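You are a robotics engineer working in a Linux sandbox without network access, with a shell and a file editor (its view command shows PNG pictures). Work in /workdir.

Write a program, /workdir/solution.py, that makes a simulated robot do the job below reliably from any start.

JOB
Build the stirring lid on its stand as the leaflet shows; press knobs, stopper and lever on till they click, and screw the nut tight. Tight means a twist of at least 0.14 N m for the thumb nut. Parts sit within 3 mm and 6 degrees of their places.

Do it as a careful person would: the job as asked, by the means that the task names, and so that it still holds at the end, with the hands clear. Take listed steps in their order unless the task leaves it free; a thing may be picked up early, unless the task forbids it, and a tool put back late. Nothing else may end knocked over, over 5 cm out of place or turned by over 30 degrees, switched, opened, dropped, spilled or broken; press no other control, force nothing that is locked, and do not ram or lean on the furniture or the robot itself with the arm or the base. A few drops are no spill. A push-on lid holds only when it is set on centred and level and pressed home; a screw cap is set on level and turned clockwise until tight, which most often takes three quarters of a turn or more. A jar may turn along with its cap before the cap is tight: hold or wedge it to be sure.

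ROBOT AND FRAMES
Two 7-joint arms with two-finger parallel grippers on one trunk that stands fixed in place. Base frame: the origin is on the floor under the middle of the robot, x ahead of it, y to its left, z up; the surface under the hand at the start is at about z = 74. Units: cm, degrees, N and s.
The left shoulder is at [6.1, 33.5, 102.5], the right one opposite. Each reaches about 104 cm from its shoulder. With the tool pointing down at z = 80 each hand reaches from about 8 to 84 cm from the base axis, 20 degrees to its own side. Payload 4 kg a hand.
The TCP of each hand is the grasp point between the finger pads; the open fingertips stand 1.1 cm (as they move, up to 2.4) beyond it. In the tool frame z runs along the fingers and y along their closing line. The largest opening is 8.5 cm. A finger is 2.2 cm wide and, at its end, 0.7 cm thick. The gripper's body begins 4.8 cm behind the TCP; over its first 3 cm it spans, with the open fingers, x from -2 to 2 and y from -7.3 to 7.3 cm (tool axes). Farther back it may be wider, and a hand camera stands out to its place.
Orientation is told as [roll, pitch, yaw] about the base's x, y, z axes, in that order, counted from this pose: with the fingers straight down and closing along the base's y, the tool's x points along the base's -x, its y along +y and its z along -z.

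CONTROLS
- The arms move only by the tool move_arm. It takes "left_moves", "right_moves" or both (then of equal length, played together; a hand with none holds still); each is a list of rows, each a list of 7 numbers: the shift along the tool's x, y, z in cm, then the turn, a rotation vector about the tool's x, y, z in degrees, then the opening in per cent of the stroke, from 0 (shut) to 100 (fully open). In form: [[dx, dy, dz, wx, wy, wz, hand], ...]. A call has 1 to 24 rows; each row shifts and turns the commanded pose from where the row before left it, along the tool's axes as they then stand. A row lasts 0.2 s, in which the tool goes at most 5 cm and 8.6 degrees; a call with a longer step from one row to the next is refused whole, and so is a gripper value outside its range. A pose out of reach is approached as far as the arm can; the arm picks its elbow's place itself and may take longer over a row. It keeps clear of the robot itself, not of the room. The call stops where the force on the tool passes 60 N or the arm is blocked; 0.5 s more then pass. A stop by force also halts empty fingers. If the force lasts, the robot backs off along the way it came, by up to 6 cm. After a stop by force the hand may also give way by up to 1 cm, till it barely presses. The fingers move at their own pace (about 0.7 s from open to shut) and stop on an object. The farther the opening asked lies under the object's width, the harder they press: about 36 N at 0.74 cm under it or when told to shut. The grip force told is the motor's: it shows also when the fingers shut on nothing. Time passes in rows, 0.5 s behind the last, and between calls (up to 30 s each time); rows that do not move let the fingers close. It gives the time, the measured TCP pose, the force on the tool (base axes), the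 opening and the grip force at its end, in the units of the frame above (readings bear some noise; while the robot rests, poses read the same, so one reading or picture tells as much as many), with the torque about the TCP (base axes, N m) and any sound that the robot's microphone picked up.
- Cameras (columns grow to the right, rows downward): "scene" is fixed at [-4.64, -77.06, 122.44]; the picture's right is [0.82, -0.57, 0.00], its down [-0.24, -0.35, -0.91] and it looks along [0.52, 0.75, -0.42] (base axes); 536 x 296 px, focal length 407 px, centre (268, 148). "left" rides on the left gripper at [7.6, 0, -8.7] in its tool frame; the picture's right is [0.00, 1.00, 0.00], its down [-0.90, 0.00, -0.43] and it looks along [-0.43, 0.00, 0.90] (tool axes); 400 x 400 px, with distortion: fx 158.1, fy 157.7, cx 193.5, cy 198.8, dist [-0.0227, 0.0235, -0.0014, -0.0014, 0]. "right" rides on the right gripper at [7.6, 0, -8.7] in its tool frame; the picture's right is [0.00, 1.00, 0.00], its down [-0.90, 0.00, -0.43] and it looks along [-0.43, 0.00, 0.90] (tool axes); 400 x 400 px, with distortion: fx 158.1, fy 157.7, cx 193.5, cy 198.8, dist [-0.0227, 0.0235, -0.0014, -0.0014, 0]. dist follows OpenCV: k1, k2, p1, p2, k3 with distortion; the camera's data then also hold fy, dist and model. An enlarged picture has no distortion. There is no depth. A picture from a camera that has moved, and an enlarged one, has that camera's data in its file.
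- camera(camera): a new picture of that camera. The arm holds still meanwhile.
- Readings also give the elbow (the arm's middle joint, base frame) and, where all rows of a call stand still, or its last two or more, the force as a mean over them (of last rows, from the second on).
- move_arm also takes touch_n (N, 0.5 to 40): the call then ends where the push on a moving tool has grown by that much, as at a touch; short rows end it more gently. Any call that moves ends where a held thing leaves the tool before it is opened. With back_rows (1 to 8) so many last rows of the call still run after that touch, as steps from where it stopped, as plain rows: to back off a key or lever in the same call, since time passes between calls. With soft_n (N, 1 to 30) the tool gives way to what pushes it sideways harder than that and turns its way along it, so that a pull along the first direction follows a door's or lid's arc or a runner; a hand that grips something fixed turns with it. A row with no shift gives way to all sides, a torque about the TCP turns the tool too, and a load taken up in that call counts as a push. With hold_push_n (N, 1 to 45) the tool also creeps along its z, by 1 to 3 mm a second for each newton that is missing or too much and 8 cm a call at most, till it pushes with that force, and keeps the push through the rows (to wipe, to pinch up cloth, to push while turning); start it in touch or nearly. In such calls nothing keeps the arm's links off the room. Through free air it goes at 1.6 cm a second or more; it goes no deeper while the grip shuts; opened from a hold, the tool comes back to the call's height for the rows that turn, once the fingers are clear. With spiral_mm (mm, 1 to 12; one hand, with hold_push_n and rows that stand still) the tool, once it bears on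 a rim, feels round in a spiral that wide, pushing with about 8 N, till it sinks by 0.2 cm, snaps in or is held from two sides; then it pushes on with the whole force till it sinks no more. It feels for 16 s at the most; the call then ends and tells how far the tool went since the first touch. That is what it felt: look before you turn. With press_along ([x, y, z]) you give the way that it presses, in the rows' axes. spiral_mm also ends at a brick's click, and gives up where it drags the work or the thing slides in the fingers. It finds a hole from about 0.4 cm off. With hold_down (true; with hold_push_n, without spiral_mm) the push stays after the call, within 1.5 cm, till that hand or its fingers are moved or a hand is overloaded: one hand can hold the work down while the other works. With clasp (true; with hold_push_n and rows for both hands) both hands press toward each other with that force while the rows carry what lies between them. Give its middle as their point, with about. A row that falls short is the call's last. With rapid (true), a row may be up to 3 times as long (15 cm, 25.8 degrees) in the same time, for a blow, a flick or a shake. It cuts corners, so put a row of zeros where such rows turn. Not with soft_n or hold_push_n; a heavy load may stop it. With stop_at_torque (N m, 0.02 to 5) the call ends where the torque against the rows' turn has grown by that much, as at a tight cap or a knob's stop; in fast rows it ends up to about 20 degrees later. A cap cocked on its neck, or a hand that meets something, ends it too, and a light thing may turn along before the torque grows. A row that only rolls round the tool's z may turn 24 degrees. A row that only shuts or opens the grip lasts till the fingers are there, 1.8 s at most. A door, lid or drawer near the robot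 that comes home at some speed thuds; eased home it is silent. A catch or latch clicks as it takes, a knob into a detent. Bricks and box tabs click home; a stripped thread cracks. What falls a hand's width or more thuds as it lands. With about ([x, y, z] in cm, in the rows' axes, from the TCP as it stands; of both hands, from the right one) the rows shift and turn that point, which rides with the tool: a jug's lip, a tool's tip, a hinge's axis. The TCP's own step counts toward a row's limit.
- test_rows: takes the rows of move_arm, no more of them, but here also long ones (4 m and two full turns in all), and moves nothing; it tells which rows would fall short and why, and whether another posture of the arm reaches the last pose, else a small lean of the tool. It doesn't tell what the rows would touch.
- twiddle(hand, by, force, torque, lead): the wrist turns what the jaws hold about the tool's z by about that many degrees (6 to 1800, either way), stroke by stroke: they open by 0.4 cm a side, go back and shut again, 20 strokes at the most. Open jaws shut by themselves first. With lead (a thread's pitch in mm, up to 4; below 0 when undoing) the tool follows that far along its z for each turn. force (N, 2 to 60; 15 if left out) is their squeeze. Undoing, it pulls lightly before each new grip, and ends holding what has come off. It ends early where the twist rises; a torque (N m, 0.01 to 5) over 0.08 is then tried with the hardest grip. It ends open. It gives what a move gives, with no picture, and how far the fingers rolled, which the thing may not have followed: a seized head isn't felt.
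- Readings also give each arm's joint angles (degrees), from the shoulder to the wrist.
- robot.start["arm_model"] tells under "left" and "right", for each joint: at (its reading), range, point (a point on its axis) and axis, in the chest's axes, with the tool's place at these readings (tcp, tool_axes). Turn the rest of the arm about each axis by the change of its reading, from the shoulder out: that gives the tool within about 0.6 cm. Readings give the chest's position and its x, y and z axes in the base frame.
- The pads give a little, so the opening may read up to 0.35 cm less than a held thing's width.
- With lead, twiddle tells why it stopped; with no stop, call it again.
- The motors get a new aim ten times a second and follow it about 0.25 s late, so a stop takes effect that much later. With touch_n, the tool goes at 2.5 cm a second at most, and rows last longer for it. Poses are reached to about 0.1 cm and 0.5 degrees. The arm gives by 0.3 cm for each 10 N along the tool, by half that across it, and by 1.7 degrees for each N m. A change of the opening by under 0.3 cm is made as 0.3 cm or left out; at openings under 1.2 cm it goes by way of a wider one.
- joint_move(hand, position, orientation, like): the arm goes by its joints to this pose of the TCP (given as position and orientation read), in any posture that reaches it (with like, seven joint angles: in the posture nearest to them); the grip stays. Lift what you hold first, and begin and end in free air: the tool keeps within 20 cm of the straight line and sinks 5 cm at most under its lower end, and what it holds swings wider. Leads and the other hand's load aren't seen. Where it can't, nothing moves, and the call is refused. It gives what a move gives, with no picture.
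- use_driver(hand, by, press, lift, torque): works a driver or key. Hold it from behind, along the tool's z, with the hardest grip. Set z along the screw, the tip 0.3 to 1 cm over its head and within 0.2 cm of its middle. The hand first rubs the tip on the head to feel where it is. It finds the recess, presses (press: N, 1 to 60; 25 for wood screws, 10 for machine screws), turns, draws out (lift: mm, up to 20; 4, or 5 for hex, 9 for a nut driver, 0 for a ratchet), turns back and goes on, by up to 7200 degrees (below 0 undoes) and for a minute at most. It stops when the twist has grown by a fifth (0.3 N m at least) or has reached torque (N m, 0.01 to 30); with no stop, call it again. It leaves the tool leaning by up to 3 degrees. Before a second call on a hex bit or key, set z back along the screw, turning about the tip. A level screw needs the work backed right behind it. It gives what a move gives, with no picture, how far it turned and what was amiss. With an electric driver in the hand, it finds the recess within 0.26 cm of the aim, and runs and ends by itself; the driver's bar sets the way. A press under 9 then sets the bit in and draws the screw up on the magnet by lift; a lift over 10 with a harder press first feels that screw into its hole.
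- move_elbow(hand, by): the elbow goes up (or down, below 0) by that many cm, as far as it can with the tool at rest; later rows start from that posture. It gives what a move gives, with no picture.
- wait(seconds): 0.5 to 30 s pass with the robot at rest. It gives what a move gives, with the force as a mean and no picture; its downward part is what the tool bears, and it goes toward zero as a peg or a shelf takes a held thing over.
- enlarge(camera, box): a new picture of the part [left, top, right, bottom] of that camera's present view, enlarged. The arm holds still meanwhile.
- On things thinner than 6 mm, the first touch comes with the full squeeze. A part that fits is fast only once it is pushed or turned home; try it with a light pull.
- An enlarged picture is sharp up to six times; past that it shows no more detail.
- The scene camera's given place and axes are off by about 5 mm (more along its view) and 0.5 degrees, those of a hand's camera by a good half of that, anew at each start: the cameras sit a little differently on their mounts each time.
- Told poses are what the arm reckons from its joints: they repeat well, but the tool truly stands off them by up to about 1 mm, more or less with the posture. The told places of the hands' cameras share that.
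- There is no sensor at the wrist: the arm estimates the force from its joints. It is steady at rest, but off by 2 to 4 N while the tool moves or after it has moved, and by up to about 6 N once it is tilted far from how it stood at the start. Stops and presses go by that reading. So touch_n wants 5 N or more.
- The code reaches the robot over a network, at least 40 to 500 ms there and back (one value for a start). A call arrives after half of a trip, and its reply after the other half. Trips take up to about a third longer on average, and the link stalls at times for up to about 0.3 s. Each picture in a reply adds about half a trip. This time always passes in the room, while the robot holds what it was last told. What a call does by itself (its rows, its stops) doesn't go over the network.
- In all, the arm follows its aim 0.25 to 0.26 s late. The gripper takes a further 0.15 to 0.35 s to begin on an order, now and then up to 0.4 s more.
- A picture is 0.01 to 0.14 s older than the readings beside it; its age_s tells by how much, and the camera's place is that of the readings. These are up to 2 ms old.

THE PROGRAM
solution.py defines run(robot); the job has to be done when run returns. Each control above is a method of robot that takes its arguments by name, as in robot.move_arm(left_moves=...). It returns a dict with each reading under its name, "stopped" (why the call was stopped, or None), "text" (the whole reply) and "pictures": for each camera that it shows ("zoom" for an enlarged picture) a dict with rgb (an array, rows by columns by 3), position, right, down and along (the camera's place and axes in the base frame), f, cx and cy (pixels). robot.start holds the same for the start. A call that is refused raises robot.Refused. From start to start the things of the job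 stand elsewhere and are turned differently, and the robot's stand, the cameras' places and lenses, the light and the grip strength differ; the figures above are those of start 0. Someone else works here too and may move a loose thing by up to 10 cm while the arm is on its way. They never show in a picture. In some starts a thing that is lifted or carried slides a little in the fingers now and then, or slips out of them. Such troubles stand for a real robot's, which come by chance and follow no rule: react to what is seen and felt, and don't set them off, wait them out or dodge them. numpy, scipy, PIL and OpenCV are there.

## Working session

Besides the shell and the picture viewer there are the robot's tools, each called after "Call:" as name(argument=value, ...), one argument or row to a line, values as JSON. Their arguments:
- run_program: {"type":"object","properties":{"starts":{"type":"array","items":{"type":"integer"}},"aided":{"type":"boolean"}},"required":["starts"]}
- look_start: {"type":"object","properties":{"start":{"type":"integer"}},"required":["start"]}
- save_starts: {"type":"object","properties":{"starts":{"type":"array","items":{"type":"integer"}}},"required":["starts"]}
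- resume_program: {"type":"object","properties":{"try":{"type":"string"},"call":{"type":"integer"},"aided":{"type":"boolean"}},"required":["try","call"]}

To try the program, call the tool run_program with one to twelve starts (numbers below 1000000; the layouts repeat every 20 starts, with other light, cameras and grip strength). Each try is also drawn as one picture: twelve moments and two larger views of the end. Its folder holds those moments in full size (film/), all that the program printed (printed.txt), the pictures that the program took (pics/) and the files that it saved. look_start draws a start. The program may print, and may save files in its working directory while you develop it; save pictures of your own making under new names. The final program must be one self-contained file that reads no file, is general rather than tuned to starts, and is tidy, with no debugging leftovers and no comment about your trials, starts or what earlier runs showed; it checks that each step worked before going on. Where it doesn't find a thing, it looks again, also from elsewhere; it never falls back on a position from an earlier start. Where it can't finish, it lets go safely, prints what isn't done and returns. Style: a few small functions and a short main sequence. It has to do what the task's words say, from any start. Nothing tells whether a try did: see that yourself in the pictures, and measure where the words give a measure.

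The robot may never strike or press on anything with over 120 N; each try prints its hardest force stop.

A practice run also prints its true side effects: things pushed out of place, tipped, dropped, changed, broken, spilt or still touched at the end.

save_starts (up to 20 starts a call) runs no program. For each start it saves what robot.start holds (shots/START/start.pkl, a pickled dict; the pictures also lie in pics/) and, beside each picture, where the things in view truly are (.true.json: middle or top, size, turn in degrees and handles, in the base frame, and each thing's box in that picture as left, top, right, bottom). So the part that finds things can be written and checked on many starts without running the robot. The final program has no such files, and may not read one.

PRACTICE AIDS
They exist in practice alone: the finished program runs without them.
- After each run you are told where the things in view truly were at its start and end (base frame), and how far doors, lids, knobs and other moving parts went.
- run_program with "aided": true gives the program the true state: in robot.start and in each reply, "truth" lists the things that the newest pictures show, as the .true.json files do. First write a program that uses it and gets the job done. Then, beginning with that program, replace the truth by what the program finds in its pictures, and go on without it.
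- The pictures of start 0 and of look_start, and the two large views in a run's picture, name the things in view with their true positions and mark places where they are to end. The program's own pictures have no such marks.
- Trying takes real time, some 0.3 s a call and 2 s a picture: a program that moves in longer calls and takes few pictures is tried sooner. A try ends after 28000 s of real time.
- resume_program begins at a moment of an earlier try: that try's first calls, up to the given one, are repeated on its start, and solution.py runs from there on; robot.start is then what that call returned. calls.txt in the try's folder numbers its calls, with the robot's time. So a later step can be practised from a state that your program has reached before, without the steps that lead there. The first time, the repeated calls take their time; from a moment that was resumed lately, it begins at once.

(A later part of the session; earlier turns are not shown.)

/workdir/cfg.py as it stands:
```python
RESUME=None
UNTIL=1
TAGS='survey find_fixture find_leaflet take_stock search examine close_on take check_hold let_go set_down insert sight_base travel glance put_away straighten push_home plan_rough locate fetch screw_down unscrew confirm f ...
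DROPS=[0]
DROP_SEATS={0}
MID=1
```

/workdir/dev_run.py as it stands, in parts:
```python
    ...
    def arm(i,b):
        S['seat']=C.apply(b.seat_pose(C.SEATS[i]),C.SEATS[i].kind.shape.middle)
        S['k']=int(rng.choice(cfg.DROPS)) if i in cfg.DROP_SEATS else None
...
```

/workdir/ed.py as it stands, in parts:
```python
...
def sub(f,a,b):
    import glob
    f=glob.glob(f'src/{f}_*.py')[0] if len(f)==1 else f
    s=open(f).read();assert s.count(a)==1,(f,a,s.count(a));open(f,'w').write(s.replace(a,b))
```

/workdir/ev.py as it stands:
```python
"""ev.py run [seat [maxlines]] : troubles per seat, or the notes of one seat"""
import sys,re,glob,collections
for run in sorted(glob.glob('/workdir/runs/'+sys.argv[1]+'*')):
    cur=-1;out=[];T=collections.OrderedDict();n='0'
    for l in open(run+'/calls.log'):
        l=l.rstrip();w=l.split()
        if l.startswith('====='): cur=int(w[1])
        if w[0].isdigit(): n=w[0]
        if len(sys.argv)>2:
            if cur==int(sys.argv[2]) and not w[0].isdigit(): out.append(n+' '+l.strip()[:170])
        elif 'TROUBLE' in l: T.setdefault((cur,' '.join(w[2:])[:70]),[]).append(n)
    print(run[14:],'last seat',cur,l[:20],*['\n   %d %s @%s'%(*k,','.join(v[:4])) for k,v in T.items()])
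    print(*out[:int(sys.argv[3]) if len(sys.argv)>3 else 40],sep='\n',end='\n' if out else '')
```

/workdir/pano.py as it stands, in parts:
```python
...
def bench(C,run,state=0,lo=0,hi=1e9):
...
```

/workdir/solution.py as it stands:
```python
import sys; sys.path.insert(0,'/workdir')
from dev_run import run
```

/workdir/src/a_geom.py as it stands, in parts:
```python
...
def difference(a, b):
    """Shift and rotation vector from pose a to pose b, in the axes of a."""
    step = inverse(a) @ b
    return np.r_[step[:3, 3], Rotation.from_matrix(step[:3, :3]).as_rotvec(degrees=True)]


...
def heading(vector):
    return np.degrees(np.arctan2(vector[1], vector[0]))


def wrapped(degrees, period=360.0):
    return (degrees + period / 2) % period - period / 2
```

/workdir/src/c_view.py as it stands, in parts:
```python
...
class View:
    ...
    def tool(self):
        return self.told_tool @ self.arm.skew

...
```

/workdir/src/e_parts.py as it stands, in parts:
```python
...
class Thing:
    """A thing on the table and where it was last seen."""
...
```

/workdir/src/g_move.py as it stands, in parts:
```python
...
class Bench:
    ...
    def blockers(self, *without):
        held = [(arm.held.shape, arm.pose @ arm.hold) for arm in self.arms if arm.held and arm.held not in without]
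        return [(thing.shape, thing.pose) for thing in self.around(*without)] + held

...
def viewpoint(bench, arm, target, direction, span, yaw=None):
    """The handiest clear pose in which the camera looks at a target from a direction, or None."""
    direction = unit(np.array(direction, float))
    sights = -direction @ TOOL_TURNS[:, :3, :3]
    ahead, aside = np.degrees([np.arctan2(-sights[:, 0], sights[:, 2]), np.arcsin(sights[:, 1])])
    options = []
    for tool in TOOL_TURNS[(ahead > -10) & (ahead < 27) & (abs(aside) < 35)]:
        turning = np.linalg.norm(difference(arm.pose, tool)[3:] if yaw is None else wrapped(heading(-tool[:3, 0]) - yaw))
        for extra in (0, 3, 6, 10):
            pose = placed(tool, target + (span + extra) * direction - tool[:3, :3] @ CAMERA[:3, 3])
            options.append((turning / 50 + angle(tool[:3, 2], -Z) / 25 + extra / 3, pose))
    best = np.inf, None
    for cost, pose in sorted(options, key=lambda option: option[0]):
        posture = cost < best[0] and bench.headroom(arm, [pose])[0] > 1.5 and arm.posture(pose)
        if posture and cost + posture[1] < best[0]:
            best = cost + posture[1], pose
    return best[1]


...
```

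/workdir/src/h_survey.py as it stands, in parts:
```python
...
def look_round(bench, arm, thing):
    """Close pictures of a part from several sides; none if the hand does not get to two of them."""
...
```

Call:
run_program(
  starts=[28,30,21,5],
  aided=true,
)

```text
start 28: the program ran to its end; ended at 386 s after 199 calls; force stops 0; side effects: none; picture: runs/029_start28/film.png
truly, at the start (base frame, cm): stirring paddle middle [50.8, 26.1, 81.9], turned -91.0 degrees; pouring lid middle [37.6, 29.8, 76.6], turned 112.0 degrees; spout shutter middle [47.4, -17.9, 76.4], turned -90.0 degrees; short spring middle [37.6, -21.1, 75.8], turned 11.0 degrees; link frame middle [51.0, 36.9, 76.3], turned -91.0 degrees; shaft seal middle [41.9, -12.7, 75.6], turned -90.0 degrees; long spring middle [45.4, -24.5, 76.1], turned -25.0 degrees; thrust washer middle [47.4, -12.7, 76.1], turned -90.0 degrees; drive bar middle [52.0, -18.0, 75.7], turned -112.0 degrees; clamp knob middle [30.8, -28.7, 74.7], turned -91.0 degrees; clamp knob middle [36.4, -17.9, 76.2], turned -90.0 degrees; clamp knob middle [37.9, -24.4, 75.9], turned -81.0 degrees; clamp knob middle [34.7, -21.3, 75.9], turned -74.0 degrees; vent stopper middle [38.0, -9.6, 75.8], turned 30.0 degrees; thumb lever middle [52.4, -26.0, 76.7], turned -90.0 degrees; thumb nut middle [38.6, -29.6, 76.0], turned 85.0 degrees
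truly, at the end (base frame, cm): stirring paddle middle [47.9, 4.0, 81.7], turned 90.0 degrees; pouring lid middle [37.6, 29.9, 76.6], turned 111.0 degrees; spout shutter middle [47.4, -17.9, 76.4], turned -90.0 degrees; short spring middle [37.6, -21.1, 75.8], turned 11.0 degrees; link frame middle [51.0, 36.9, 76.3], turned -91.0 degrees; shaft seal middle [41.9, -12.7, 75.6], turned -90.0 degrees; long spring middle [45.4, -24.5, 76.1], turned -25.0 degrees; thrust washer middle [47.4, -12.7, 76.1], turned -90.0 degrees; drive bar middle [52.0, -18.0, 75.7], turned -112.0 degrees; clamp knob middle [30.8, -28.7, 74.7], turned -91.0 degrees; clamp knob middle [36.4, -17.9, 76.2], turned -90.0 degrees; clamp knob middle [37.9, -24.4, 75.9], turned -81.0 degrees; clamp knob middle [34.7, -21.3, 75.9], turned -74.0 degrees; vent stopper middle [38.0, -9.6, 75.8], turned 30.0 degrees; thumb lever middle [52.4, -26.0, 76.7], turned -90.0 degrees; thumb nut middle [38.6, -29.6, 76.0], turned 85.0 degrees

start 30: the program ran to its end; ended at 835 s after 541 calls; force stops 0; side effects: none; picture: runs/029_start30/film.png
truly, at the start (base frame, cm): stirring paddle middle [50.7, 26.5, 81.9], turned -85.0 degrees; pouring lid middle [36.0, 34.6, 76.6], turned 69.0 degrees; spout shutter middle [47.4, -12.9, 76.4], turned -90.0 degrees; short spring middle [45.7, -20.5, 75.8], turned -60.0 degrees; link frame middle [49.8, 37.3, 76.3], turned -85.0 degrees; shaft seal middle [37.4, -6.0, 75.6], turned -145.0 degrees; long spring middle [42.3, -15.3, 76.1], turned -14.0 degrees; thrust washer middle [47.4, -7.7, 76.1], turned -90.0 degrees; drive bar middle [52.4, -10.0, 75.7], turned -90.0 degrees; clamp knob middle [29.1, -12.8, 74.7], turned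 106.0 degrees; clamp knob middle [42.0, -19.5, 75.9], turned 23.0 degrees; clamp knob middle [36.4, -18.1, 76.2], turned -90.0 degrees; clamp knob middle [31.0, -15.2, 74.7], turned 164.0 degrees; vent stopper middle [33.2, -21.5, 75.8], turned -136.0 degrees; thumb lever middle [52.4, -21.0, 76.7], turned -90.0 degrees; thumb nut middle [43.3, -24.8, 76.0], turned 32.0 degrees
truly, at the end (base frame, cm): stirring paddle middle [47.9, 9.0, 81.7], turned 90.0 degrees; pouring lid middle [36.0, 34.6, 76.6], turned 69.0 degrees; spout shutter middle [47.4, -12.9, 76.4], turned -90.0 degrees; short spring middle [45.7, -20.5, 75.8], turned -60.0 degrees; link frame middle [49.8, 37.3, 76.3], turned -85.0 degrees; shaft seal middle [37.4, -6.0, 75.6], turned -145.0 degrees; long spring middle [42.3, -15.3, 76.1], turned -14.0 degrees; thrust washer middle [47.4, -7.7, 76.1], turned -90.0 degrees; drive bar middle [52.4, -10.0, 75.7], turned -90.0 degrees; clamp knob middle [29.1, -12.8, 74.7], turned 106.0 degrees; clamp knob middle [42.0, -19.5, 75.9], turned 23.0 degrees; clamp knob middle [36.4, -18.1, 76.2], turned -90.0 degrees; clamp knob middle [31.0, -15.2, 74.7], turned 164.0 degrees; vent stopper middle [33.2, -21.5, 75.8], turned -136.0 degrees; thumb lever middle [52.4, -21.0, 76.7], turned -90.0 degrees; thumb nut middle [43.3, -24.8, 76.0], turned 32.0 degrees

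start 21: the program ran to its end; ended at 718 s after 473 calls; force stops 0; side effects: none; picture: runs/029_start21/film.png
truly, at the start (base frame, cm): stirring paddle middle [56.9, 26.1, 81.9], turned -91.0 degrees; pouring lid middle [45.2, 34.4, 76.6], turned 99.0 degrees; spout shutter middle [52.4, -12.9, 76.4], turned -90.0 degrees; short spring middle [44.7, -17.7, 75.8], turned 149.0 degrees; link frame middle [57.1, 36.9, 76.3], turned -91.0 degrees; shaft seal middle [43.2, -26.3, 75.6], turned 99.0 degrees; long spring middle [44.4, -13.9, 76.1], turned -135.0 degrees; thrust washer middle [52.4, -7.7, 76.1], turned -90.0 degrees; drive bar middle [57.4, -10.0, 75.7], turned -90.0 degrees; clamp knob middle [47.8, -25.4, 75.9], turned -26.0 degrees; clamp knob middle [50.9, -20.4, 75.9], turned 111.0 degrees; clamp knob middle [41.4, -18.1, 76.2], turned -90.0 degrees; clamp knob middle [38.4, -25.5, 75.9], turned -174.0 degrees; vent stopper middle [38.6, -7.1, 75.8], turned 81.0 degrees; thumb lever middle [57.4, -21.0, 76.7], turned -90.0 degrees; thumb nut middle [47.2, -7.3, 76.0], turned -41.0 degrees
truly, at the end (base frame, cm): stirring paddle middle [52.9, 9.0, 81.7], turned -90.0 degrees; pouring lid middle [45.2, 34.4, 76.6], turned 99.0 degrees; spout shutter middle [52.4, -12.9, 76.4], turned -90.0 degrees; short spring middle [44.7, -17.7, 75.8], turned 149.0 degrees; link frame middle [57.5, 39.4, 76.3], turned -85.0 degrees; shaft seal middle [43.2, -26.3, 75.6], turned 99.0 degrees; long spring middle [44.4, -13.9, 76.1], turned -135.0 degrees; thrust washer middle [52.4, -7.7, 76.1], turned -90.0 degrees; drive bar middle [57.4, -10.0, 75.7], turned -90.0 degrees; clamp knob middle [47.8, -25.4, 75.9], turned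 -26.0 degrees; clamp knob middle [50.9, -20.4, 75.9], turned 111.0 degrees; clamp knob middle [41.4, -18.1, 76.2], turned -90.0 degrees; clamp knob middle [38.4, -25.5, 75.9], turned -174.0 degrees; vent stopper middle [38.6, -7.1, 75.8], turned 81.0 degrees; thumb lever middle [57.4, -21.0, 76.7], turned -90.0 degrees; thumb nut middle [47.2, -7.3, 76.0], turned -41.0 degrees

start 5: the program ran to its end; ended at 284 s after 184 calls; force stops 0; side effects: none; picture: runs/029_start5/film.png
truly, at the start (base frame, cm): stirring paddle middle [46.2, 28.8, 81.9], turned -89.0 degrees; pouring lid middle [30.4, 32.2, 76.6], turned 96.0 degrees; spout shutter middle [40.0, -13.5, 76.4], turned -94.0 degrees; short spring middle [36.9, -18.1, 75.8], turned -90.0 degrees; link frame middle [46.0, 39.6, 76.3], turned -89.0 degrees; shaft seal middle [26.9, -4.3, 74.4], turned 52.0 degrees; long spring middle [47.6, -15.4, 76.1], turned 69.0 degrees; thrust washer middle [42.4, -7.7, 76.1], turned -90.0 degrees; drive bar middle [47.4, -10.0, 75.7], turned -90.0 degrees; clamp knob middle [30.3, -11.2, 75.9], turned 103.0 degrees; clamp knob middle [33.5, -11.6, 75.9], turned -89.0 degrees; clamp knob middle [32.9, -19.6, 75.9], turned -72.0 degrees; clamp knob middle [38.4, -4.9, 75.9], turned 48.0 degrees; vent stopper middle [37.5, -25.9, 75.8], turned 36.0 degrees; thumb lever middle [47.4, -21.0, 76.7], turned -90.0 degrees; thumb nut middle [31.8, -24.8, 76.0], turned 107.0 degrees
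truly, at the end (base frame, cm): stirring paddle middle [42.9, 9.0, 81.7], turned -91.0 degrees; pouring lid middle [30.4, 32.2, 76.6], turned 96.0 degrees; spout shutter middle [40.0, -13.5, 76.4], turned -94.0 degrees; short spring middle [36.9, -18.1, 75.8], turned -90.0 degrees; link frame middle [46.0, 39.6, 76.3], turned -89.0 degrees; shaft seal middle [26.9, -4.3, 74.4], turned 52.0 degrees; long spring middle [47.6, -15.4, 76.1], turned 69.0 degrees; thrust washer middle [42.4, -7.7, 76.1], turned -90.0 degrees; drive bar middle [47.4, -10.0, 75.7], turned -90.0 degrees; clamp knob middle [30.3, -11.2, 75.9], turned 103.0 degrees; clamp knob middle [33.5, -11.6, 75.9], turned -89.0 degrees; clamp knob middle [32.9, -19.6, 75.9], turned -72.0 degrees; clamp knob middle [38.4, -4.9, 75.9], turned 48.0 degrees; vent stopper middle [37.5, -25.9, 75.8], turned 36.0 degrees; thumb lever middle [47.4, -21.0, 76.7], turned -90.0 degrees; thumb nut middle [31.8, -24.8, 76.0], turned 107.0 degrees
```

```bash
cd /workdir && python ev.py 029; sed -i 's/^DROPS=.*/DROPS=[]/; s/^UNTIL=.*/UNTIL=16/; /^MID/d' cfg.py; cp solution.py stub.py; cat src/*.py > final.py; awk 'length>120{print FILENAME": "FNR": "length}' src/*.py; python - <<'E'
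import ast,re
s=open('/workdir/final.py').read();t=ast.parse(s)
names=[n.name for n in ast.walk(t) if isinstance(n,(ast.FunctionDef,ast.ClassDef))]
for n in t.body:
    if isinstance(n,ast.Assign):
        for x in n.targets:
            names+= [y.id for y in ast.walk(x) if isinstance(y,ast.Name)]
print('unused',[n for n in set(names) if len(re.findall(r'\b'+n+r'\b',s))<2])
L=sorted(((n.end_lineno-n.lineno+1,n.name) for n in ast.walk(t) if isinstance(n,ast.FunctionDef)),reverse=True);print(L[:12],len(L))
print([l for l in s.split('\n') if l.strip().startswith('#') and '---' not in l])
E
```

```text
029_start21 last seat 0 cpu 312 
   0 it was dropped for the test @108 
   0 the paddle lies where it cannot be taken @153,195,237,279
029_start28 last seat 0 cpu 41 
   0 it was dropped for the test @112
029_start30 last seat 0 cpu 86 
   0 it was dropped for the test @109 
   0 the paddle slipped in the fingers @192,254,323,384 
   0 the paddle was not gripped as planned @448
029_start5 last seat 0 cpu 37 
   0 it was dropped for the test @111
src/c_view.py: 114: 121
src/c_view.py: 218: 121
src/g_move.py: 138: 121
src/h_survey.py: 6: 121
src/j_work.py: 235: 121
unused ['run']
[(29, 'insert'), (27, 'postures'), (25, 'recognise'), (25, 'plan_move'), (25, 'close_on'), (21, 'install'), (21, 'candidates'), (20, 'tint'), (20, 'straighten'), (20, 'match'), (20, 'grasps'), (19, 'clear_reaches')] 177
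['# How far a fit may move a thing: along x, y and z, and about them.', "# The leaflet's steps in their order: a part, what it goes on, its pose there, and how far it slides down to it.", '# Places to search from: how far ahead of the stand, and how far to its left.', '# Heights over the table at which a part may lie: on a board, on the lid, and on the tip of the shaft.']
```

```bash
cd /workdir && python ev.py 029_start21 0 60; python ev.py 029_start30 0 70
```

```text
029_start21 last seat 0 cpu 312
90 ===== 0 paddle
98 recognise paddle 0.69 [56.88 26.05 81.98] t0.2 y88.7 ERR [-0.02 -0.05  0.08] true t0 y-91
98 plan_move l 0.1 w0.8 pick(0.0 tilt 0 yaw 59 o2.0) place(0.0 tilt 0 yaw 60 o2.0) end tilt 0
101 refit paddle 0.82 [56.89 26.09 81.98] t0.2 y88.7 moved [ 0.01  0.04 -0.  ] ERR [-0.01 -0.01  0.08] true t0 y-91
103 lower -0.06
106 DROP paddle take [54.19 14.56 92.42]
107 SLIDE paddle tool [-12.5    4.8   12.58] world [  2.43  13.14 -12.6 ] tilt 129 true t129 y56 w1.80
108 SLIDE paddle tool [-1.26 -2.99  3.99] world [ 3.2 -0.5 -4. ] tilt -37 true t92 y34 w0.00
108 TROUBLE take it was dropped for the test
143 recognise link frame 0.67 [57.5  39.33 76.38] t0.0 y95.0 ERR [ 0.   -0.07  0.08] true t0 y-85
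143 recognise paddle 0.66 [63.19 22.29 75.84] t92.2 y34.9 ERR [ 3.39 -4.91  0.04] true t92 y34
153 recognise paddle 0.61 [59.86 27.18 75.83] t90.9 y-145.9 ERR [ 0.06 -0.02  0.03] true t92 y34
153 TROUBLE plan_rough the paddle lies where it cannot be taken
195 recognise paddle 0.57 [63.25 22.24 75.66] t94.6 y34.3 ERR [ 3.45 -4.96 -0.14] true t92 y34
195 TROUBLE plan_rough the paddle lies where it cannot be taken
237 recognise paddle 0.58 [59.87 27.2  75.8 ] t91.0 y-146.1 ERR [0.07 0.   0.  ] true t92 y34
237 TROUBLE plan_rough the paddle lies where it cannot be taken
279 recognise paddle 0.53 [63.21 22.24 75.67] t94.1 y33.8 ERR [ 3.41 -4.96 -0.13] true t92 y34
279 TROUBLE plan_rough the paddle lies where it cannot be taken
321 recognise paddle 0.61 [59.86 27.19 75.79] t91.1 y-146.0 ERR [ 0.06 -0.01 -0.01] true t92 y34
321 TROUBLE plan_rough the paddle lies where it cannot be taken
363 recognise paddle 0.55 [63.23 22.24 75.64] t94.4 y34.3 ERR [ 3.43 -4.96 -0.16] true t92 y34
363 TROUBLE plan_rough the paddle lies where it cannot be taken
405 recognise paddle 0.58 [63.12 22.29 76.06] t85.6 y34.0 ERR [ 3.32 -4.91  0.26] true t92 y34
405 plan_move l 9.1 w0.8 pick(4.1 tilt 50 yaw 115 o2.0) place(2.0 tilt 45 yaw -120 o2.0) end tilt 90
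412 refit paddle 0.36 [63.02 22.18 76.06] t85.6 y-145.8 moved [-0.1 -0.1 -0. ] ERR [ 3.22 -5.02  0.26] true t92 y34
414 lower -0.03
417 seen_in_hand paddle [63.03 22.17 79.58] t85.3 y-146.0 moved [0. 0. 0.] ERR [ 3.23 -5.03  0.28] true t91 y33
419 SLIDE paddle tool [-0.09  0.04  0.1 ] world [-0.11 -0.03 -0.07] tilt -76 true t54 y61 w0.81
420 SLIDE paddle tool [0.02 0.03 0.05] world [ 0.01 -0.01 -0.06] tilt -40 true t34 y101 w0.81
421 SLIDE paddle tool [-0.03  0.05 -0.03] world [ 0.02 -0.06 -0.  ] tilt 108 true t88 y150 w0.81
423 seen_in_hand paddle [39.32  9.01 77.5 ] t89.9 y-30.0 moved [0. 0. 0.] ERR [ 3.02  5.11 -0.  ] true t88 y150
425 SLIDE paddle tool [ 0.26 -0.08 -0.26] world [-0.07  0.04  0.37] tilt -3 true t85 y150 w0.81
425 lower 0.22
436 recognise paddle 0.58 [36.26  3.75 74.62] t90.7 y-30.4 ERR [ 0.06 -0.05  0.02] true t92 y150
436 plan_move l 7.3 w0.8 pick(1.4 tilt 46 yaw -123 o2.0) place(3.0 tilt 45 yaw -10 o2.0) end tilt 0
439 refit paddle 0.67 [36.27  3.76 74.62] t90.7 y-30.1 moved [ 0.01  0.   -0.  ] ERR [ 0.07 -0.04  0.02] true t92 y150
441 lower -0.00
444 seen_in_hand paddle [36.28  3.68 78.05] t90.6 y-30.0 moved [0. 0. 0.] ERR [-0.02 -0.02  0.05] true t91 y150
449 fit stand 0.59 [53.03  7.73 78.38] t0.0 y-90.0 moved [0.19 0.   0.  ]
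450 seen_in_hand paddle [52.89  8.92 86.07] t0.2 y89.8 moved [0. 0. 0.] ERR [-0.11  0.02 -0.03] true t1 y-91
452 fit stand 0.46 [53.04  7.75 78.38] t0.0 y-90.0 moved [0.01 0.03 0.  ]
453 seen_in_hand paddle [53.01  9.04 84.15] t0.2 y89.8 moved [0. 0. 0.] ERR [-0.09  0.04 -0.05] true t1 y-91
455 lower -0.02
456 lower 0.05
459 fit stand 0.49 [53.02  7.73 78.38] t0.0 y-90.1 moved [-0.02 -0.03  0.  ]
460 refit paddle 0.37 [53.04  8.96 81.68] t0.0 y-90.4 moved [ 0.01 -0.01  0.  ] ERR [ 0.14 -0.04 -0.02] true t0 y-90
470 fit paddle 0.62 [52.86  8.97 81.8 ] t0.2 y-90.5 moved [-0.17 -0.    0.12] ERR [-0.04 -0.03  0.1 ] true t0 y-90
470 STATE 1 call 470 cpu 312
473 cpu 312
029_start30 last seat 0 cpu 86
92 ===== 0 paddle
99 recognise paddle 0.71 [50.68 26.5  81.87] t0.1 y94.8 ERR [-0.02  0.   -0.03] true t0 y-85
99 plan_move l 0.1 w0.8 pick(0.0 tilt 0 yaw 35 o2.0) place(0.0 tilt 0 yaw 30 o2.0) end tilt 0
102 refit paddle 0.83 [50.71 26.51 81.87] t0.1 y94.8 moved [0.03 0.01 0.  ] ERR [ 0.01  0.01 -0.03] true t0 y-85
104 lower -0.06
107 DROP paddle take [48.98 15.86 92.27]
108 SLIDE paddle tool [-4.81  9.09 14.89] world [ -1.22  10.16 -14.93] tilt 93 true t93 y172 w1.77
109 SLIDE paddle tool [0.88 0.49 1.6 ] world [-1.  -0.1 -1.6] tilt -1 true t92 y170 w0.00
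109 TROUBLE take it was dropped for the test
144 recognise paddle 0.52 [45.73 20.02 75.49] t94.8 y-10.1 ERR [-1.07 -5.88 -0.31] true t92 y170
144 recognise paddle 0.66 [46.71 25.85 76.05] t84.1 y169.7 ERR [-0.09 -0.05  0.25] true t92 y170
152 recognise paddle 0.56 [46.77 25.84 75.61] t92.1 y169.8 ERR [-0.03 -0.06 -0.19] true t92 y170
152 plan_move l 4.2 w0.8 pick(0.6 tilt 4 yaw 80 o2.0) place(1.7 tilt 10 yaw 165 o2.0) end tilt 90
155 refit paddle 0.61 [46.79 25.83 75.61] t92.1 y-10.3 moved [ 0.03 -0.01  0.  ] ERR [-0.01 -0.07 -0.19] true t92 y170
157 lower -0.03
160 seen_in_hand paddle [46.85 25.85 79.13] t91.7 y-10.6 moved [0. 0. 0.] ERR [-0.05  0.05 -0.17] true t91 y169
165 seen_in_hand paddle [34.35  9.03 78.36] t90.0 y75.0 moved [0. 0. 0.] ERR [-0.05  0.03 -0.24] true t88 y-105
167 lower 0.14
176 recognise paddle 0.56 [34.16  9.13 74.8 ] t85.6 y-105.5 ERR [-0.04 -0.07  0.2 ] true t92 y-106
176 plan_move r 6.2 w0.8 pick(3.0 tilt 56 yaw 169 o2.0) place(1.3 tilt 30 yaw 10 o2.0) end tilt 0
186 refit paddle 0.63 [34.17  9.13 74.8 ] t85.6 y-105.5 moved [ 0.01 -0.    0.  ] ERR [-0.03 -0.07  0.2 ] true t92 y-106
188 lower -0.01
191 seen_in_hand paddle [34.14  9.05 78.34] t86.7 y-106.0 moved [-0.01  0.    0.06] ERR [-0.06 -0.05  0.34] true t91 y-105
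192 TROUBLE travel the paddle slipped in the fingers
232 recognise paddle 0.24 [65.94 25.24 78.27] t59.3 y90.0 ERR [33.64 15.74  3.67] true t92 y-103
232 recognise paddle 0.65 [32.22  9.54 74.43] t91.3 y-103.5 ERR [-0.08  0.04 -0.17] true t92 y-103
241 recognise paddle 0.54 [32.27  9.43 74.79] t85.3 y-103.2 ERR [-0.03 -0.07  0.19] true t92 y-103
241 plan_move r 6.1 w0.8 pick(3.9 tilt 56 yaw 156 o2.0) place(1.2 tilt 30 yaw 0 o2.0) end tilt 0
250 refit paddle 0.76 [32.36  9.45 74.79] t85.3 y-103.2 moved [0.09 0.01 0.  ] ERR [ 0.06 -0.05  0.19] true t92 y-103
252 lower -0.04
254 TROUBLE take the paddle slipped in the fingers
293 recognise paddle 0.18 [51.78 11.21 75.09] t94.3 y6.7 ERR [19.58  1.41  0.49] true t92 y-104
293 recognise paddle 0.59 [32.11  9.92 74.45] t91.3 y-104.4 ERR [-0.09  0.12 -0.15] true t92 y-104
302 recognise paddle 0.55 [32.19  9.81 74.67] t86.3 y-104.1 ERR [-0.01  0.01  0.07] true t92 y-104
302 plan_move r 5.7 w0.8 pick(3.3 tilt 56 yaw 173 o2.0) place(1.2 tilt 30 yaw 0 o2.0) end tilt 0
317 refit paddle 0.74 [32.31  9.8  74.67] t86.3 y76.2 moved [ 0.12 -0.01  0.  ] ERR [ 0.11 -0.    0.07] true t92 y-104
319 lower -0.04
322 seen_in_hand paddle [31.74  9.83 76.64] t70.6 y76.8 moved [-0.6  -0.   -1.55] ERR [-0.16  0.03  0.34] true t73 y-103
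323 TROUBLE travel the paddle slipped in the fingers
371 recognise paddle 0.61 [31.18  9.6  74.68] t86.2 y-104.0 ERR [-0.02 -0.    0.08] true t92 y-104
371 plan_move r 5.6 w0.8 pick(3.1 tilt 56 yaw 172 o2.0) place(1.2 tilt 30 yaw 0 o2.0) end tilt 0
380 refit paddle 0.74 [31.33  9.56 74.68] t86.2 y76.2 moved [ 0.15 -0.03  0.  ] ERR [ 0.13 -0.04  0.08] true t92 y-104
382 lower 0.04
384 TROUBLE take the paddle slipped in the fingers
434 recognise paddle 0.59 [31.06  9.41 74.72] t85.6 y-103.6 ERR [-0.04 -0.09  0.12] true t92 y-104
434 plan_move r 6.4 w0.8 pick(3.9 tilt 56 yaw 156 o2.0) place(1.2 tilt 30 yaw 0 o2.0) end tilt 0
443 refit paddle 0.76 [31.16  9.42 74.72] t85.6 y76.6 moved [0.1  0.01 0.  ] ERR [ 0.06 -0.08  0.12] true t92 y-104
445 lower -0.01
448 TROUBLE close_on the paddle was not gripped as planned
496 recognise paddle 0.56 [31.14  9.61 74.73] t85.3 y-104.3 ERR [0.04 0.01 0.13] true t92 y-104
496 plan_move r 6.7 w0.8 pick(3.1 tilt 55 yaw 160 o2.0) place(1.2 tilt 30 yaw -10 o2.0) end tilt 0
505 refit paddle 0.67 [31.18  9.62 74.73] t85.3 y75.9 moved [0.04 0.   0.  ] ERR [0.08 0.02 0.13] true t92 y-104
507 lower 0.07
510 seen_in_hand paddle [31.17  9.6  78.14] t85.2 y76.1 moved [0. 0. 0.] ERR [0.07 0.   0.14] true t91 y-105
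512 SLIDE paddle tool [-0.07 -0.04  0.13] world [ 0.03 -0.06 -0.14] tilt -4 true t65 y-46 w0.80
516 fit stand 0.65 [47.9   7.77 78.47] t0.0 y-90.0 moved [ 0.01 -0.01 -0.  ]
517 seen_in_hand paddle [47.95  9.   86.27] t1.8 y-89.0 moved [ 0.03 -0.03  0.09] ERR [-0.25 -0.   -0.03] true t3 y91
519 fit stand 0.67 [47.9   7.76 78.47] t0.0 y-90.0 moved [-0.   -0.02 -0.  ]
520 seen_in_hand paddle [47.95  8.98 84.25] t0.3 y-90.0 moved [0. 0. 0.] ERR [-0.25  0.08  0.05] true t4 y90
522 lower -0.06
523 lower 0.02
526 fit stand 0.63 [47.86  7.78 78.47] t0.0 y-90.0 moved [-0.03  0.02 -0.  ]
527 refit paddle 0.32 [47.79  9.05 81.77] t0.0 y-89.8 moved [-0.08  0.03 -0.  ] ERR [-0.11  0.05  0.07] true t0 y90
538 fit paddle 0.64 [47.83  9.02 81.78] t0.1 y-90.1 moved [-0.03  0.01  0.01] ERR [-0.07  0.02  0.08] true t0 y90
538 STATE 1 call 538 cpu 86
541 cpu 86
```

```bash
cd /workdir && cat ed.py; for x in "c_view 114" "c_view 218" "g_move 138" "h_survey 6" "j_work 235"; do set -- $x; sed -n "$2p" src/$1.py; done
```

```text
import os;os.chdir('/workdir')
def sub(f,a,b):
    import glob
    f=glob.glob(f'src/{f}_*.py')[0] if len(f)==1 else f
    s=open(f).read();assert s.count(a)==1,(f,a,s.count(a));open(f,'w').write(s.replace(a,b))
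    """Along lines of pixels across an outline: how steeply the picture changes, and how well the colours fit an edge."""
    """Slides a shape's silhouettes over the pictures, laid flat at its height; gives (score, pose) pairs, best first."""
        turning = np.linalg.norm(difference(arm.pose, tool)[3:] if yaw is None else wrapped(heading(-tool[:3, 0]) - yaw))
LOOKOUTS = [(-10, -16), (-10, -32), (-10, 16), (-10, 32), (-16, -8), (-4, -44), (-16, -44), (-16, 8), (-4, 44), (-4, -2)]
    seen, share = fit(thing.shape, goal, look_round(bench, arm, Thing(thing.kind, goal)), blockers=bench.blockers(thing))
```

```bash
cd /workdir && python - <<'E'
from ed import sub
sub('c','"""Along lines of pixels across an outline: how steeply the picture changes, and how well the colours fit an edge."""','"""Along lines of pixels across an outline: how steeply the picture changes, and how well the colours fit."""')
sub('c','gives (score, pose) pairs, best first."""','gives scored poses, best first."""')
sub('g','''        turning = np.linalg.norm(difference(arm.pose, tool)[3:] if yaw is None else wrapped(heading(-tool[:3, 0]) - yaw))
''','''        turning = difference(arm.pose, tool)[3:] if yaw is None else wrapped(heading(-tool[:3, 0]) - yaw)
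''')
sub('g','options.append((turning / 50 +','options.append((np.linalg.norm(turning) / 50 +')
sub('h','''LOOKOUTS = [(-10, -16), (-10, -32), (-10, 16), (-10, 32), (-16, -8), (-4, -44), (-16, -44), (-16, 8), (-4, 44), (-4, -2)]''','''LOOKOUTS = [(-10, -16), (-10, -32), (-10, 16), (-10, 32), (-16, -8),
            (-4, -44), (-16, -44), (-16, 8), (-4, 44), (-4, -2)]''')
sub('j','''    seen, share = fit(thing.shape, goal, look_round(bench, arm, Thing(thing.kind, goal)), blockers=bench.blockers(thing))
''','''    views = look_round(bench, arm, Thing(thing.kind, goal))
    seen, share = fit(thing.shape, goal, views, blockers=bench.blockers(thing))
''')
E
awk 'length>120{print FILENAME": "FNR": "length}' src/*.py; cat src/*.py > solution.py; python -c "import solution"; wc solution.py; rm final.py
```

```text
 1900 11685 93640 solution.py
```

Call:
run_program(
  starts=[33,34,35,36,37,38],
)

```text
start 33: the program ran to its end; ended at 1660 s after 1467 calls; force stops 0; side effects: none; picture: runs/030_start33/film.png
truly, at the start (base frame, cm): stirring paddle middle [52.8, 34.6, 81.9], turned -96.0 degrees; pouring lid middle [39.6, 36.1, 76.6], turned -176.0 degrees; spout shutter middle [52.4, -7.9, 76.4], turned -90.0 degrees; short spring middle [42.9, -14.2, 75.8], turned -121.0 degrees; link frame middle [53.9, 45.3, 76.3], turned -96.0 degrees; shaft seal middle [37.1, -7.1, 75.0], turned -91.0 degrees; long spring middle [54.2, -12.3, 76.1], turned 89.0 degrees; thrust washer middle [52.4, -2.7, 76.1], turned -90.0 degrees; drive bar middle [57.4, -5.0, 75.7], turned -90.0 degrees; clamp knob middle [36.7, 1.2, 75.0], turned 137.0 degrees; clamp knob middle [43.4, -10.0, 75.9], turned -60.0 degrees; clamp knob middle [50.1, -13.4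, 75.9], turned 20.0 degrees; clamp knob middle [47.3, -0.1, 75.9], turned -29.0 degrees; vent stopper middle [50.3, -22.6, 74.6], turned -114.0 degrees; thumb lever middle [57.4, -16.0, 76.7], turned -90.0 degrees; thumb nut middle [36.8, -20.9, 75.4], turned -107.0 degrees
truly, at the end (base frame, cm): stirring paddle middle [56.1, 35.6, 78.0], turned 82.0 degrees; pouring lid middle [39.6, 36.1, 76.6], turned -176.0 degrees; spout shutter middle [52.4, -7.9, 76.4], turned -90.0 degrees; short spring middle [42.9, -14.2, 75.8], turned -121.0 degrees; link frame middle [53.9, 45.3, 76.3], turned -96.0 degrees; shaft seal middle [37.1, -7.1, 75.0], turned -91.0 degrees; long spring middle [54.2, -12.3, 76.1], turned 89.0 degrees; thrust washer middle [52.4, -2.7, 76.1], turned -90.0 degrees; drive bar middle [57.4, -5.0, 75.7], turned -90.0 degrees; clamp knob middle [36.7, 1.2, 75.0], turned 137.0 degrees; clamp knob middle [43.4, -10.0, 75.9], turned -60.0 degrees; clamp knob middle [50.1, -13.4, 75.9], turned 20.0 degrees; clamp knob middle [47.3, -0.1, 75.9], turned -29.0 degrees; vent stopper middle [50.3, -22.6, 74.6], turned -114.0 degrees; thumb lever middle [57.4, -16.0, 76.7], turned -90.0 degrees; thumb nut middle [36.8, -20.9, 75.4], turned -107.0 degrees
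Trying again, as the paddle slipped in the fingers.
Trying again, as the paddle is not to be seen.
Trying again, as the paddle is not to be seen.
Trying again, as the paddle is not to be seen.
Trying again, as the paddle is not to be seen.
Trying again, as the paddle is not to be seen.
Trying again, as the paddle is not to be seen.
Trying again, as the paddle is not to be seen.
Stopped, as the paddle does not get to its place. Not fitted: paddle, lid, knob, knob, knob, knob, stopper, shutter, short spring, lever, seal, long spring, link frame, washer, drive bar, thumb nut.

start 34: the program ran to its end; ended at 2039 s after 1066 calls; force stops 0; side effects: none; picture: runs/030_start34/film.png
truly, at the start (base frame, cm): stirring paddle middle [45.5, 30.7, 81.9], turned -86.0 degrees; pouring lid middle [29.7, 32.9, 76.6], turned -177.0 degrees; spout shutter middle [42.4, -12.9, 76.4], turned -90.0 degrees; short spring middle [32.7, -20.5, 75.8], turned -163.0 degrees; link frame middle [44.8, 41.5, 76.3], turned -86.0 degrees; shaft seal middle [29.8, -27.0, 74.9], turned 176.0 degrees; long spring middle [36.9, -12.9, 76.1], turned -90.0 degrees; thrust washer middle [42.4, -7.7, 76.1], turned -90.0 degrees; drive bar middle [47.4, -10.0, 75.7], turned -90.0 degrees; clamp knob middle [39.4, -30.7, 74.7], turned -21.0 degrees; clamp knob middle [41.3, -18.2, 75.9], turned 125.0 degrees; clamp knob middle [33.4, -17.7, 75.9], turned 156.0 degrees; clamp knob middle [26.9, -19.7, 75.0], turned -67.0 degrees; vent stopper middle [26.9, -14.4, 74.6], turned -87.0 degrees; thumb lever middle [47.2, -18.9, 76.1], turned 174.0 degrees; thumb nut middle [35.4, -24.2, 76.0], turned 126.0 degrees
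truly, at the end (base frame, cm): stirring paddle middle [42.9, 9.0, 81.8], turned -89.0 degrees; pouring lid middle [42.9, 6.4, 82.9], turned -90.0 degrees; spout shutter middle [42.9, 13.1, 84.5], turned -90.0 degrees; short spring middle [42.9, -0.2, 84.0], turned -178.0 degrees; link frame middle [42.9, 8.8, 85.4], turned -90.0 degrees; shaft seal middle [42.9, 9.0, 84.0], turned -70.0 degrees; long spring middle [42.9, 9.0, 85.3], turned -72.0 degrees; thrust washer middle [42.8, 9.0, 86.4], turned -36.0 degrees; drive bar middle [42.8, 9.1, 87.1], turned -89.0 degrees; clamp knob middle [39.1, 6.0, 83.8], turned 78.0 degrees; clamp knob middle [46.6, 12.0, 83.8], turned -147.0 degrees; clamp knob middle [39.0, 12.0, 83.8], turned 174.0 degrees; clamp knob middle [46.7, 6.0, 83.8], turned 28.0 degrees; vent stopper middle [46.4, 9.0, 83.9], turned -126.0 degrees; thumb lever middle [42.9, 1.9, 84.3], turned -90.0 degrees; thumb nut middle [42.8, 9.0, 88.5], turned -177.0 degrees

start 35: the program ran to its end; ended at 1835 s after 1089 calls; force stops 0; side effects: none; picture: runs/030_start35/film.png
truly, at the start (base frame, cm): stirring paddle middle [51.5, 28.9, 81.9], turned -81.0 degrees; pouring lid middle [37.2, 30.2, 76.6], turned 70.0 degrees; spout shutter middle [47.4, -17.9, 76.4], turned -90.0 degrees; short spring middle [44.4, -21.2, 75.8], turned -96.0 degrees; link frame middle [49.8, 39.5, 76.3], turned -81.0 degrees; shaft seal middle [32.4, -9.6, 74.9], turned -104.0 degrees; long spring middle [40.1, -26.0, 76.1], turned -150.0 degrees; thrust washer middle [47.4, -12.7, 76.1], turned -90.0 degrees; drive bar middle [52.4, -15.0, 75.7], turned -90.0 degrees; clamp knob middle [39.4, -5.2, 74.7], turned -60.0 degrees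; clamp knob middle [41.6, -14.8, 75.9], turned -88.0 degrees; clamp knob middle [40.1, -20.0, 75.9], turned -79.0 degrees; clamp knob middle [35.0, -15.0, 75.9], turned -23.0 degrees; vent stopper middle [47.3, -30.9, 75.8], turned 179.0 degrees; thumb lever middle [52.4, -26.0, 76.7], turned -90.0 degrees; thumb nut middle [44.7, -27.1, 76.0], turned 71.0 degrees
truly, at the end (base frame, cm): stirring paddle middle [47.9, 4.0, 81.8], turned -90.0 degrees; pouring lid middle [47.8, 1.4, 82.9], turned -90.0 degrees; spout shutter middle [47.9, 8.1, 84.5], turned -90.0 degrees; short spring middle [47.9, -5.1, 84.0], turned -89.0 degrees; link frame middle [47.9, 3.8, 85.4], turned -90.0 degrees; shaft seal middle [47.8, 4.0, 84.0], turned 135.0 degrees; long spring middle [47.8, 4.0, 85.3], turned -180.0 degrees; thrust washer middle [47.8, 4.0, 86.4], turned -27.0 degrees; drive bar middle [47.8, 4.0, 87.1], turned -91.0 degrees; clamp knob middle [44.0, 7.0, 83.8], turned -90.0 degrees; clamp knob middle [51.6, 7.0, 83.8], turned 142.0 degrees; clamp knob middle [44.0, 1.0, 83.8], turned -113.0 degrees; clamp knob middle [51.6, 1.0, 83.8], turned -128.0 degrees; vent stopper middle [51.4, 4.0, 83.9], turned -129.0 degrees; thumb lever middle [47.8, -3.1, 84.3], turned -91.0 degrees; thumb nut middle [47.9, 4.0, 88.5], turned 85.0 degrees
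Trying again, as the seal slipped in the fingers.

start 36: the program ran to its end; ended at 2487 s after 1313 calls; force stops 0; side effects: none; picture: runs/030_start36/film.png
truly, at the start (base frame, cm): stirring paddle middle [46.2, 27.0, 81.9], turned -95.0 degrees; pouring lid middle [32.7, 35.9, 76.6], turned -64.0 degrees; spout shutter middle [42.4, -12.9, 76.4], turned -90.0 degrees; short spring middle [32.4, -21.2, 75.8], turned -142.0 degrees; link frame middle [47.1, 37.8, 76.3], turned -95.0 degrees; shaft seal middle [37.3, -5.0, 75.6], turned -5.0 degrees; long spring middle [39.0, -13.5, 76.1], turned -91.0 degrees; thrust washer middle [42.4, -7.7, 76.1], turned -90.0 degrees; drive bar middle [47.4, -10.0, 75.7], turned -90.0 degrees; clamp knob middle [24.2, -12.4, 74.7], turned -152.0 degrees; clamp knob middle [39.9, -18.6, 75.9], turned 11.0 degrees; clamp knob middle [34.0, -18.2, 75.9], turned 69.0 degrees; clamp knob middle [35.4, -28.4, 74.7], turned -115.0 degrees; vent stopper middle [38.4, -28.3, 74.6], turned -19.0 degrees; thumb lever middle [48.2, -18.0, 76.1], turned -33.0 degrees; thumb nut middle [28.0, -21.4, 76.0], turned -76.0 degrees
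truly, at the end (base frame, cm): stirring paddle middle [42.9, 9.0, 81.7], turned -89.0 degrees; pouring lid middle [42.9, 6.4, 82.9], turned -90.0 degrees; spout shutter middle [42.9, 13.2, 84.5], turned -90.0 degrees; short spring middle [42.9, -0.2, 84.0], turned -114.0 degrees; link frame middle [42.9, 8.8, 85.4], turned 90.0 degrees; shaft seal middle [42.9, 9.0, 84.0], turned -74.0 degrees; long spring middle [42.9, 9.0, 85.3], turned -71.0 degrees; thrust washer middle [42.9, 9.0, 86.4], turned -2.0 degrees; drive bar middle [42.9, 9.0, 87.1], turned -90.0 degrees; clamp knob middle [39.1, 6.0, 83.8], turned -138.0 degrees; clamp knob middle [46.7, 12.0, 83.8], turned -118.0 degrees; clamp knob middle [46.7, 6.0, 83.8], turned 121.0 degrees; clamp knob middle [39.1, 12.0, 83.8], turned -169.0 degrees; vent stopper middle [46.5, 9.0, 83.9], turned -121.0 degrees; thumb lever middle [42.9, 1.9, 84.3], turned -90.0 degrees; thumb nut middle [42.9, 9.0, 88.5], turned -1.0 degrees
Trying again, as the lever slipped out of the fingers.
Trying again, as the hand does not get to a pose.
Trying again, as the hand does not get to a pose.

start 37: the program ran to its end; ended at 1913 s after 1058 calls; force stops 1, the hardest at 95 N; side effects: none; picture: runs/030_start37/film.png
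truly, at the start (base frame, cm): stirring paddle middle [46.4, 25.7, 81.9], turned -90.0 degrees; pouring lid middle [35.9, 29.7, 76.6], turned 81.0 degrees; spout shutter middle [42.4, -12.9, 76.4], turned -90.0 degrees; short spring middle [41.6, -22.0, 75.8], turned -163.0 degrees; link frame middle [46.5, 36.5, 76.3], turned -90.0 degrees; shaft seal middle [36.9, -7.7, 75.6], turned -90.0 degrees; long spring middle [40.4, -17.9, 76.1], turned -175.0 degrees; thrust washer middle [42.4, -7.7, 76.1], turned -90.0 degrees; drive bar middle [47.4, -10.0, 75.7], turned -90.0 degrees; clamp knob middle [26.3, -9.0, 75.0], turned -149.0 degrees; clamp knob middle [34.0, -14.2, 75.9], turned 177.0 degrees; clamp knob middle [44.2, -16.8, 75.9], turned -77.0 degrees; clamp knob middle [31.2, -30.4, 74.7], turned 178.0 degrees; vent stopper middle [32.6, -7.8, 75.8], turned -80.0 degrees; thumb lever middle [47.4, -21.0, 76.7], turned -90.0 degrees; thumb nut middle [23.9, -11.1, 74.8], turned -131.0 degrees
truly, at the end (base frame, cm): stirring paddle middle [42.9, 8.9, 81.8], turned -89.0 degrees; pouring lid middle [43.0, 6.2, 82.9], turned -90.0 degrees; spout shutter middle [43.0, 12.9, 84.5], turned -90.0 degrees; short spring middle [42.9, -0.3, 84.0], turned -86.0 degrees; link frame middle [42.9, 8.6, 85.4], turned -90.0 degrees; shaft seal middle [43.0, 8.9, 84.0], turned -78.0 degrees; long spring middle [43.0, 8.8, 85.3], turned -177.0 degrees; thrust washer middle [43.0, 8.8, 86.4], turned -24.0 degrees; drive bar middle [43.0, 8.8, 87.1], turned -92.0 degrees; clamp knob middle [46.8, 5.9, 83.8], turned -48.0 degrees; clamp knob middle [46.8, 11.9, 83.8], turned 66.0 degrees; clamp knob middle [39.2, 11.9, 83.8], turned -101.0 degrees; clamp knob middle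 [39.2, 5.9, 83.8], turned 53.0 degrees; vent stopper middle [46.6, 8.9, 83.9], turned 148.0 degrees; thumb lever middle [43.0, 1.8, 84.3], turned -90.0 degrees; thumb nut middle [43.0, 8.8, 88.5], turned 122.0 degrees

start 38: the program ran to its end; ended at 1564 s after 897 calls; force stops 0; side effects: none; picture: runs/030_start38/film.png
truly, at the start (base frame, cm): stirring paddle middle [54.6, 30.3, 81.9], turned -81.0 degrees; pouring lid middle [41.9, 33.8, 76.6], turned -81.0 degrees; spout shutter middle [53.4, -13.5, 76.4], turned 174.0 degrees; short spring middle [53.9, -18.9, 75.8], turned 155.0 degrees; link frame middle [53.0, 41.0, 76.3], turned -81.0 degrees; shaft seal middle [53.0, -25.9, 75.6], turned 7.0 degrees; long spring middle [42.9, -8.4, 76.1], turned 89.0 degrees; thrust washer middle [52.4, -7.7, 76.1], turned -90.0 degrees; drive bar middle [57.4, -10.0, 75.7], turned -90.0 degrees; clamp knob middle [41.8, -2.2, 75.0], turned 90.0 degrees; clamp knob middle [41.4, -12.9, 76.2], turned -90.0 degrees; clamp knob middle [49.1, -21.4, 75.9], turned 172.0 degrees; clamp knob middle [36.5, -20.3, 75.0], turned -143.0 degrees; vent stopper middle [60.9, -10.3, 74.6], turned -17.0 degrees; thumb lever middle [57.4, -21.0, 76.7], turned -90.0 degrees; thumb nut middle [33.5, -25.5, 74.8], turned 75.0 degrees
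truly, at the end (base frame, cm): stirring paddle middle [52.9, 8.9, 81.8], turned -89.0 degrees; pouring lid middle [52.9, 6.2, 82.9], turned -90.0 degrees; spout shutter middle [52.8, 13.0, 84.5], turned 90.0 degrees; short spring middle [52.9, -0.2, 84.0], turned 178.0 degrees; link frame middle [52.8, 8.6, 85.4], turned 90.0 degrees; shaft seal middle [52.9, 8.8, 84.0], turned 126.0 degrees; long spring middle [52.9, 8.8, 85.3], turned 99.0 degrees; thrust washer middle [52.9, 8.8, 86.4], turned -35.0 degrees; drive bar middle [52.9, 8.8, 87.1], turned -90.0 degrees; clamp knob middle [56.7, 11.9, 83.8], turned 28.0 degrees; clamp knob middle [49.1, 11.9, 83.8], turned -88.0 degrees; clamp knob middle [49.1, 5.9, 83.8], turned 159.0 degrees; clamp knob middle [56.7, 5.9, 83.8], turned -56.0 degrees; vent stopper middle [56.5, 8.9, 83.9], turned -117.0 degrees; thumb lever middle [52.9, 1.8, 84.3], turned -90.0 degrees; thumb nut middle [52.9, 8.8, 88.5], turned 30.0 degrees
```

View /workdir/runs/030_start33/film.png

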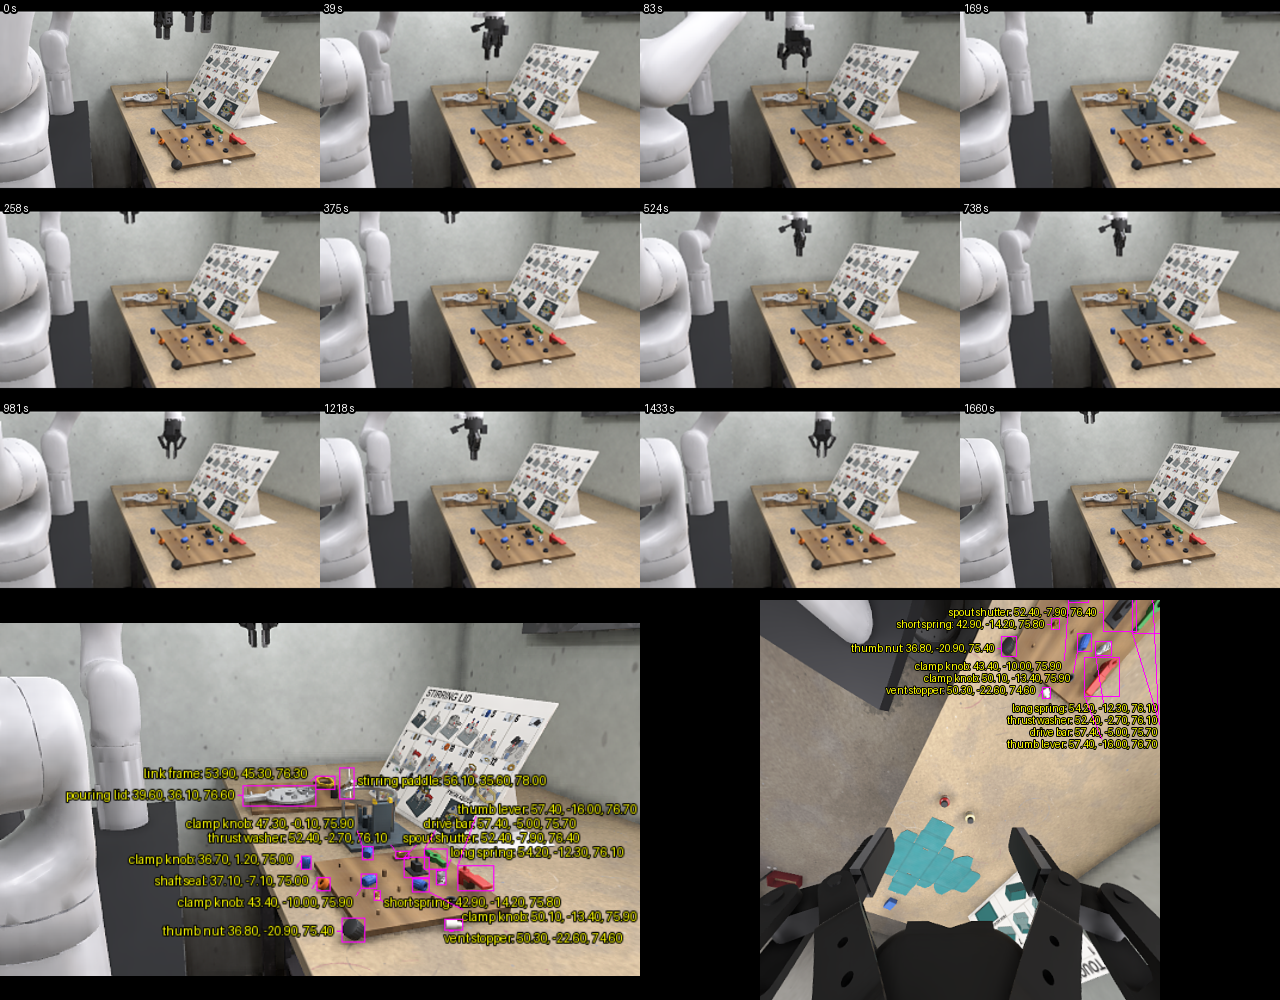

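```bash
cd /workdir && ls runs/030_start37; grep -n -i "stop\|force" runs/030_start37/calls.txt | head; head -5 runs/030_start37/calls.txt; sed -n 88,112p runs/030_start33/calls.txt | cut -c1-260
```

```text
calls.txt
film
film.png
pics
printed.txt
solution.py
1 1.6 s move_arm
2 2.7 s move_arm
3 2.8 s enlarge
4 3.0 s enlarge
5 3.2 s enlarge
88 106.3 s enlarge
89 106.4 s enlarge
90 131.2 s move_arm
91 133.4 s move_arm
92 133.4 s enlarge
93 135.3 s move_arm
94 135.3 s enlarge
95 137.1 s move_arm
96 137.2 s enlarge
97 141.8 s move_arm
98 144.6 s joint_move
99 145.6 s move_arm
100 145.7 s enlarge
101 146.8 s move_arm
102 149.5 s move_arm
103 150.9 s move_arm
104 152.4 s move_arm
105 152.5 s enlarge
106 155.3 s joint_move
107 156.4 s move_arm
108 159.0 s joint_move
109 161.3 s joint_move
110 162.2 s move_arm
111 162.3 s enlarge
112 162.4 s enlarge
```

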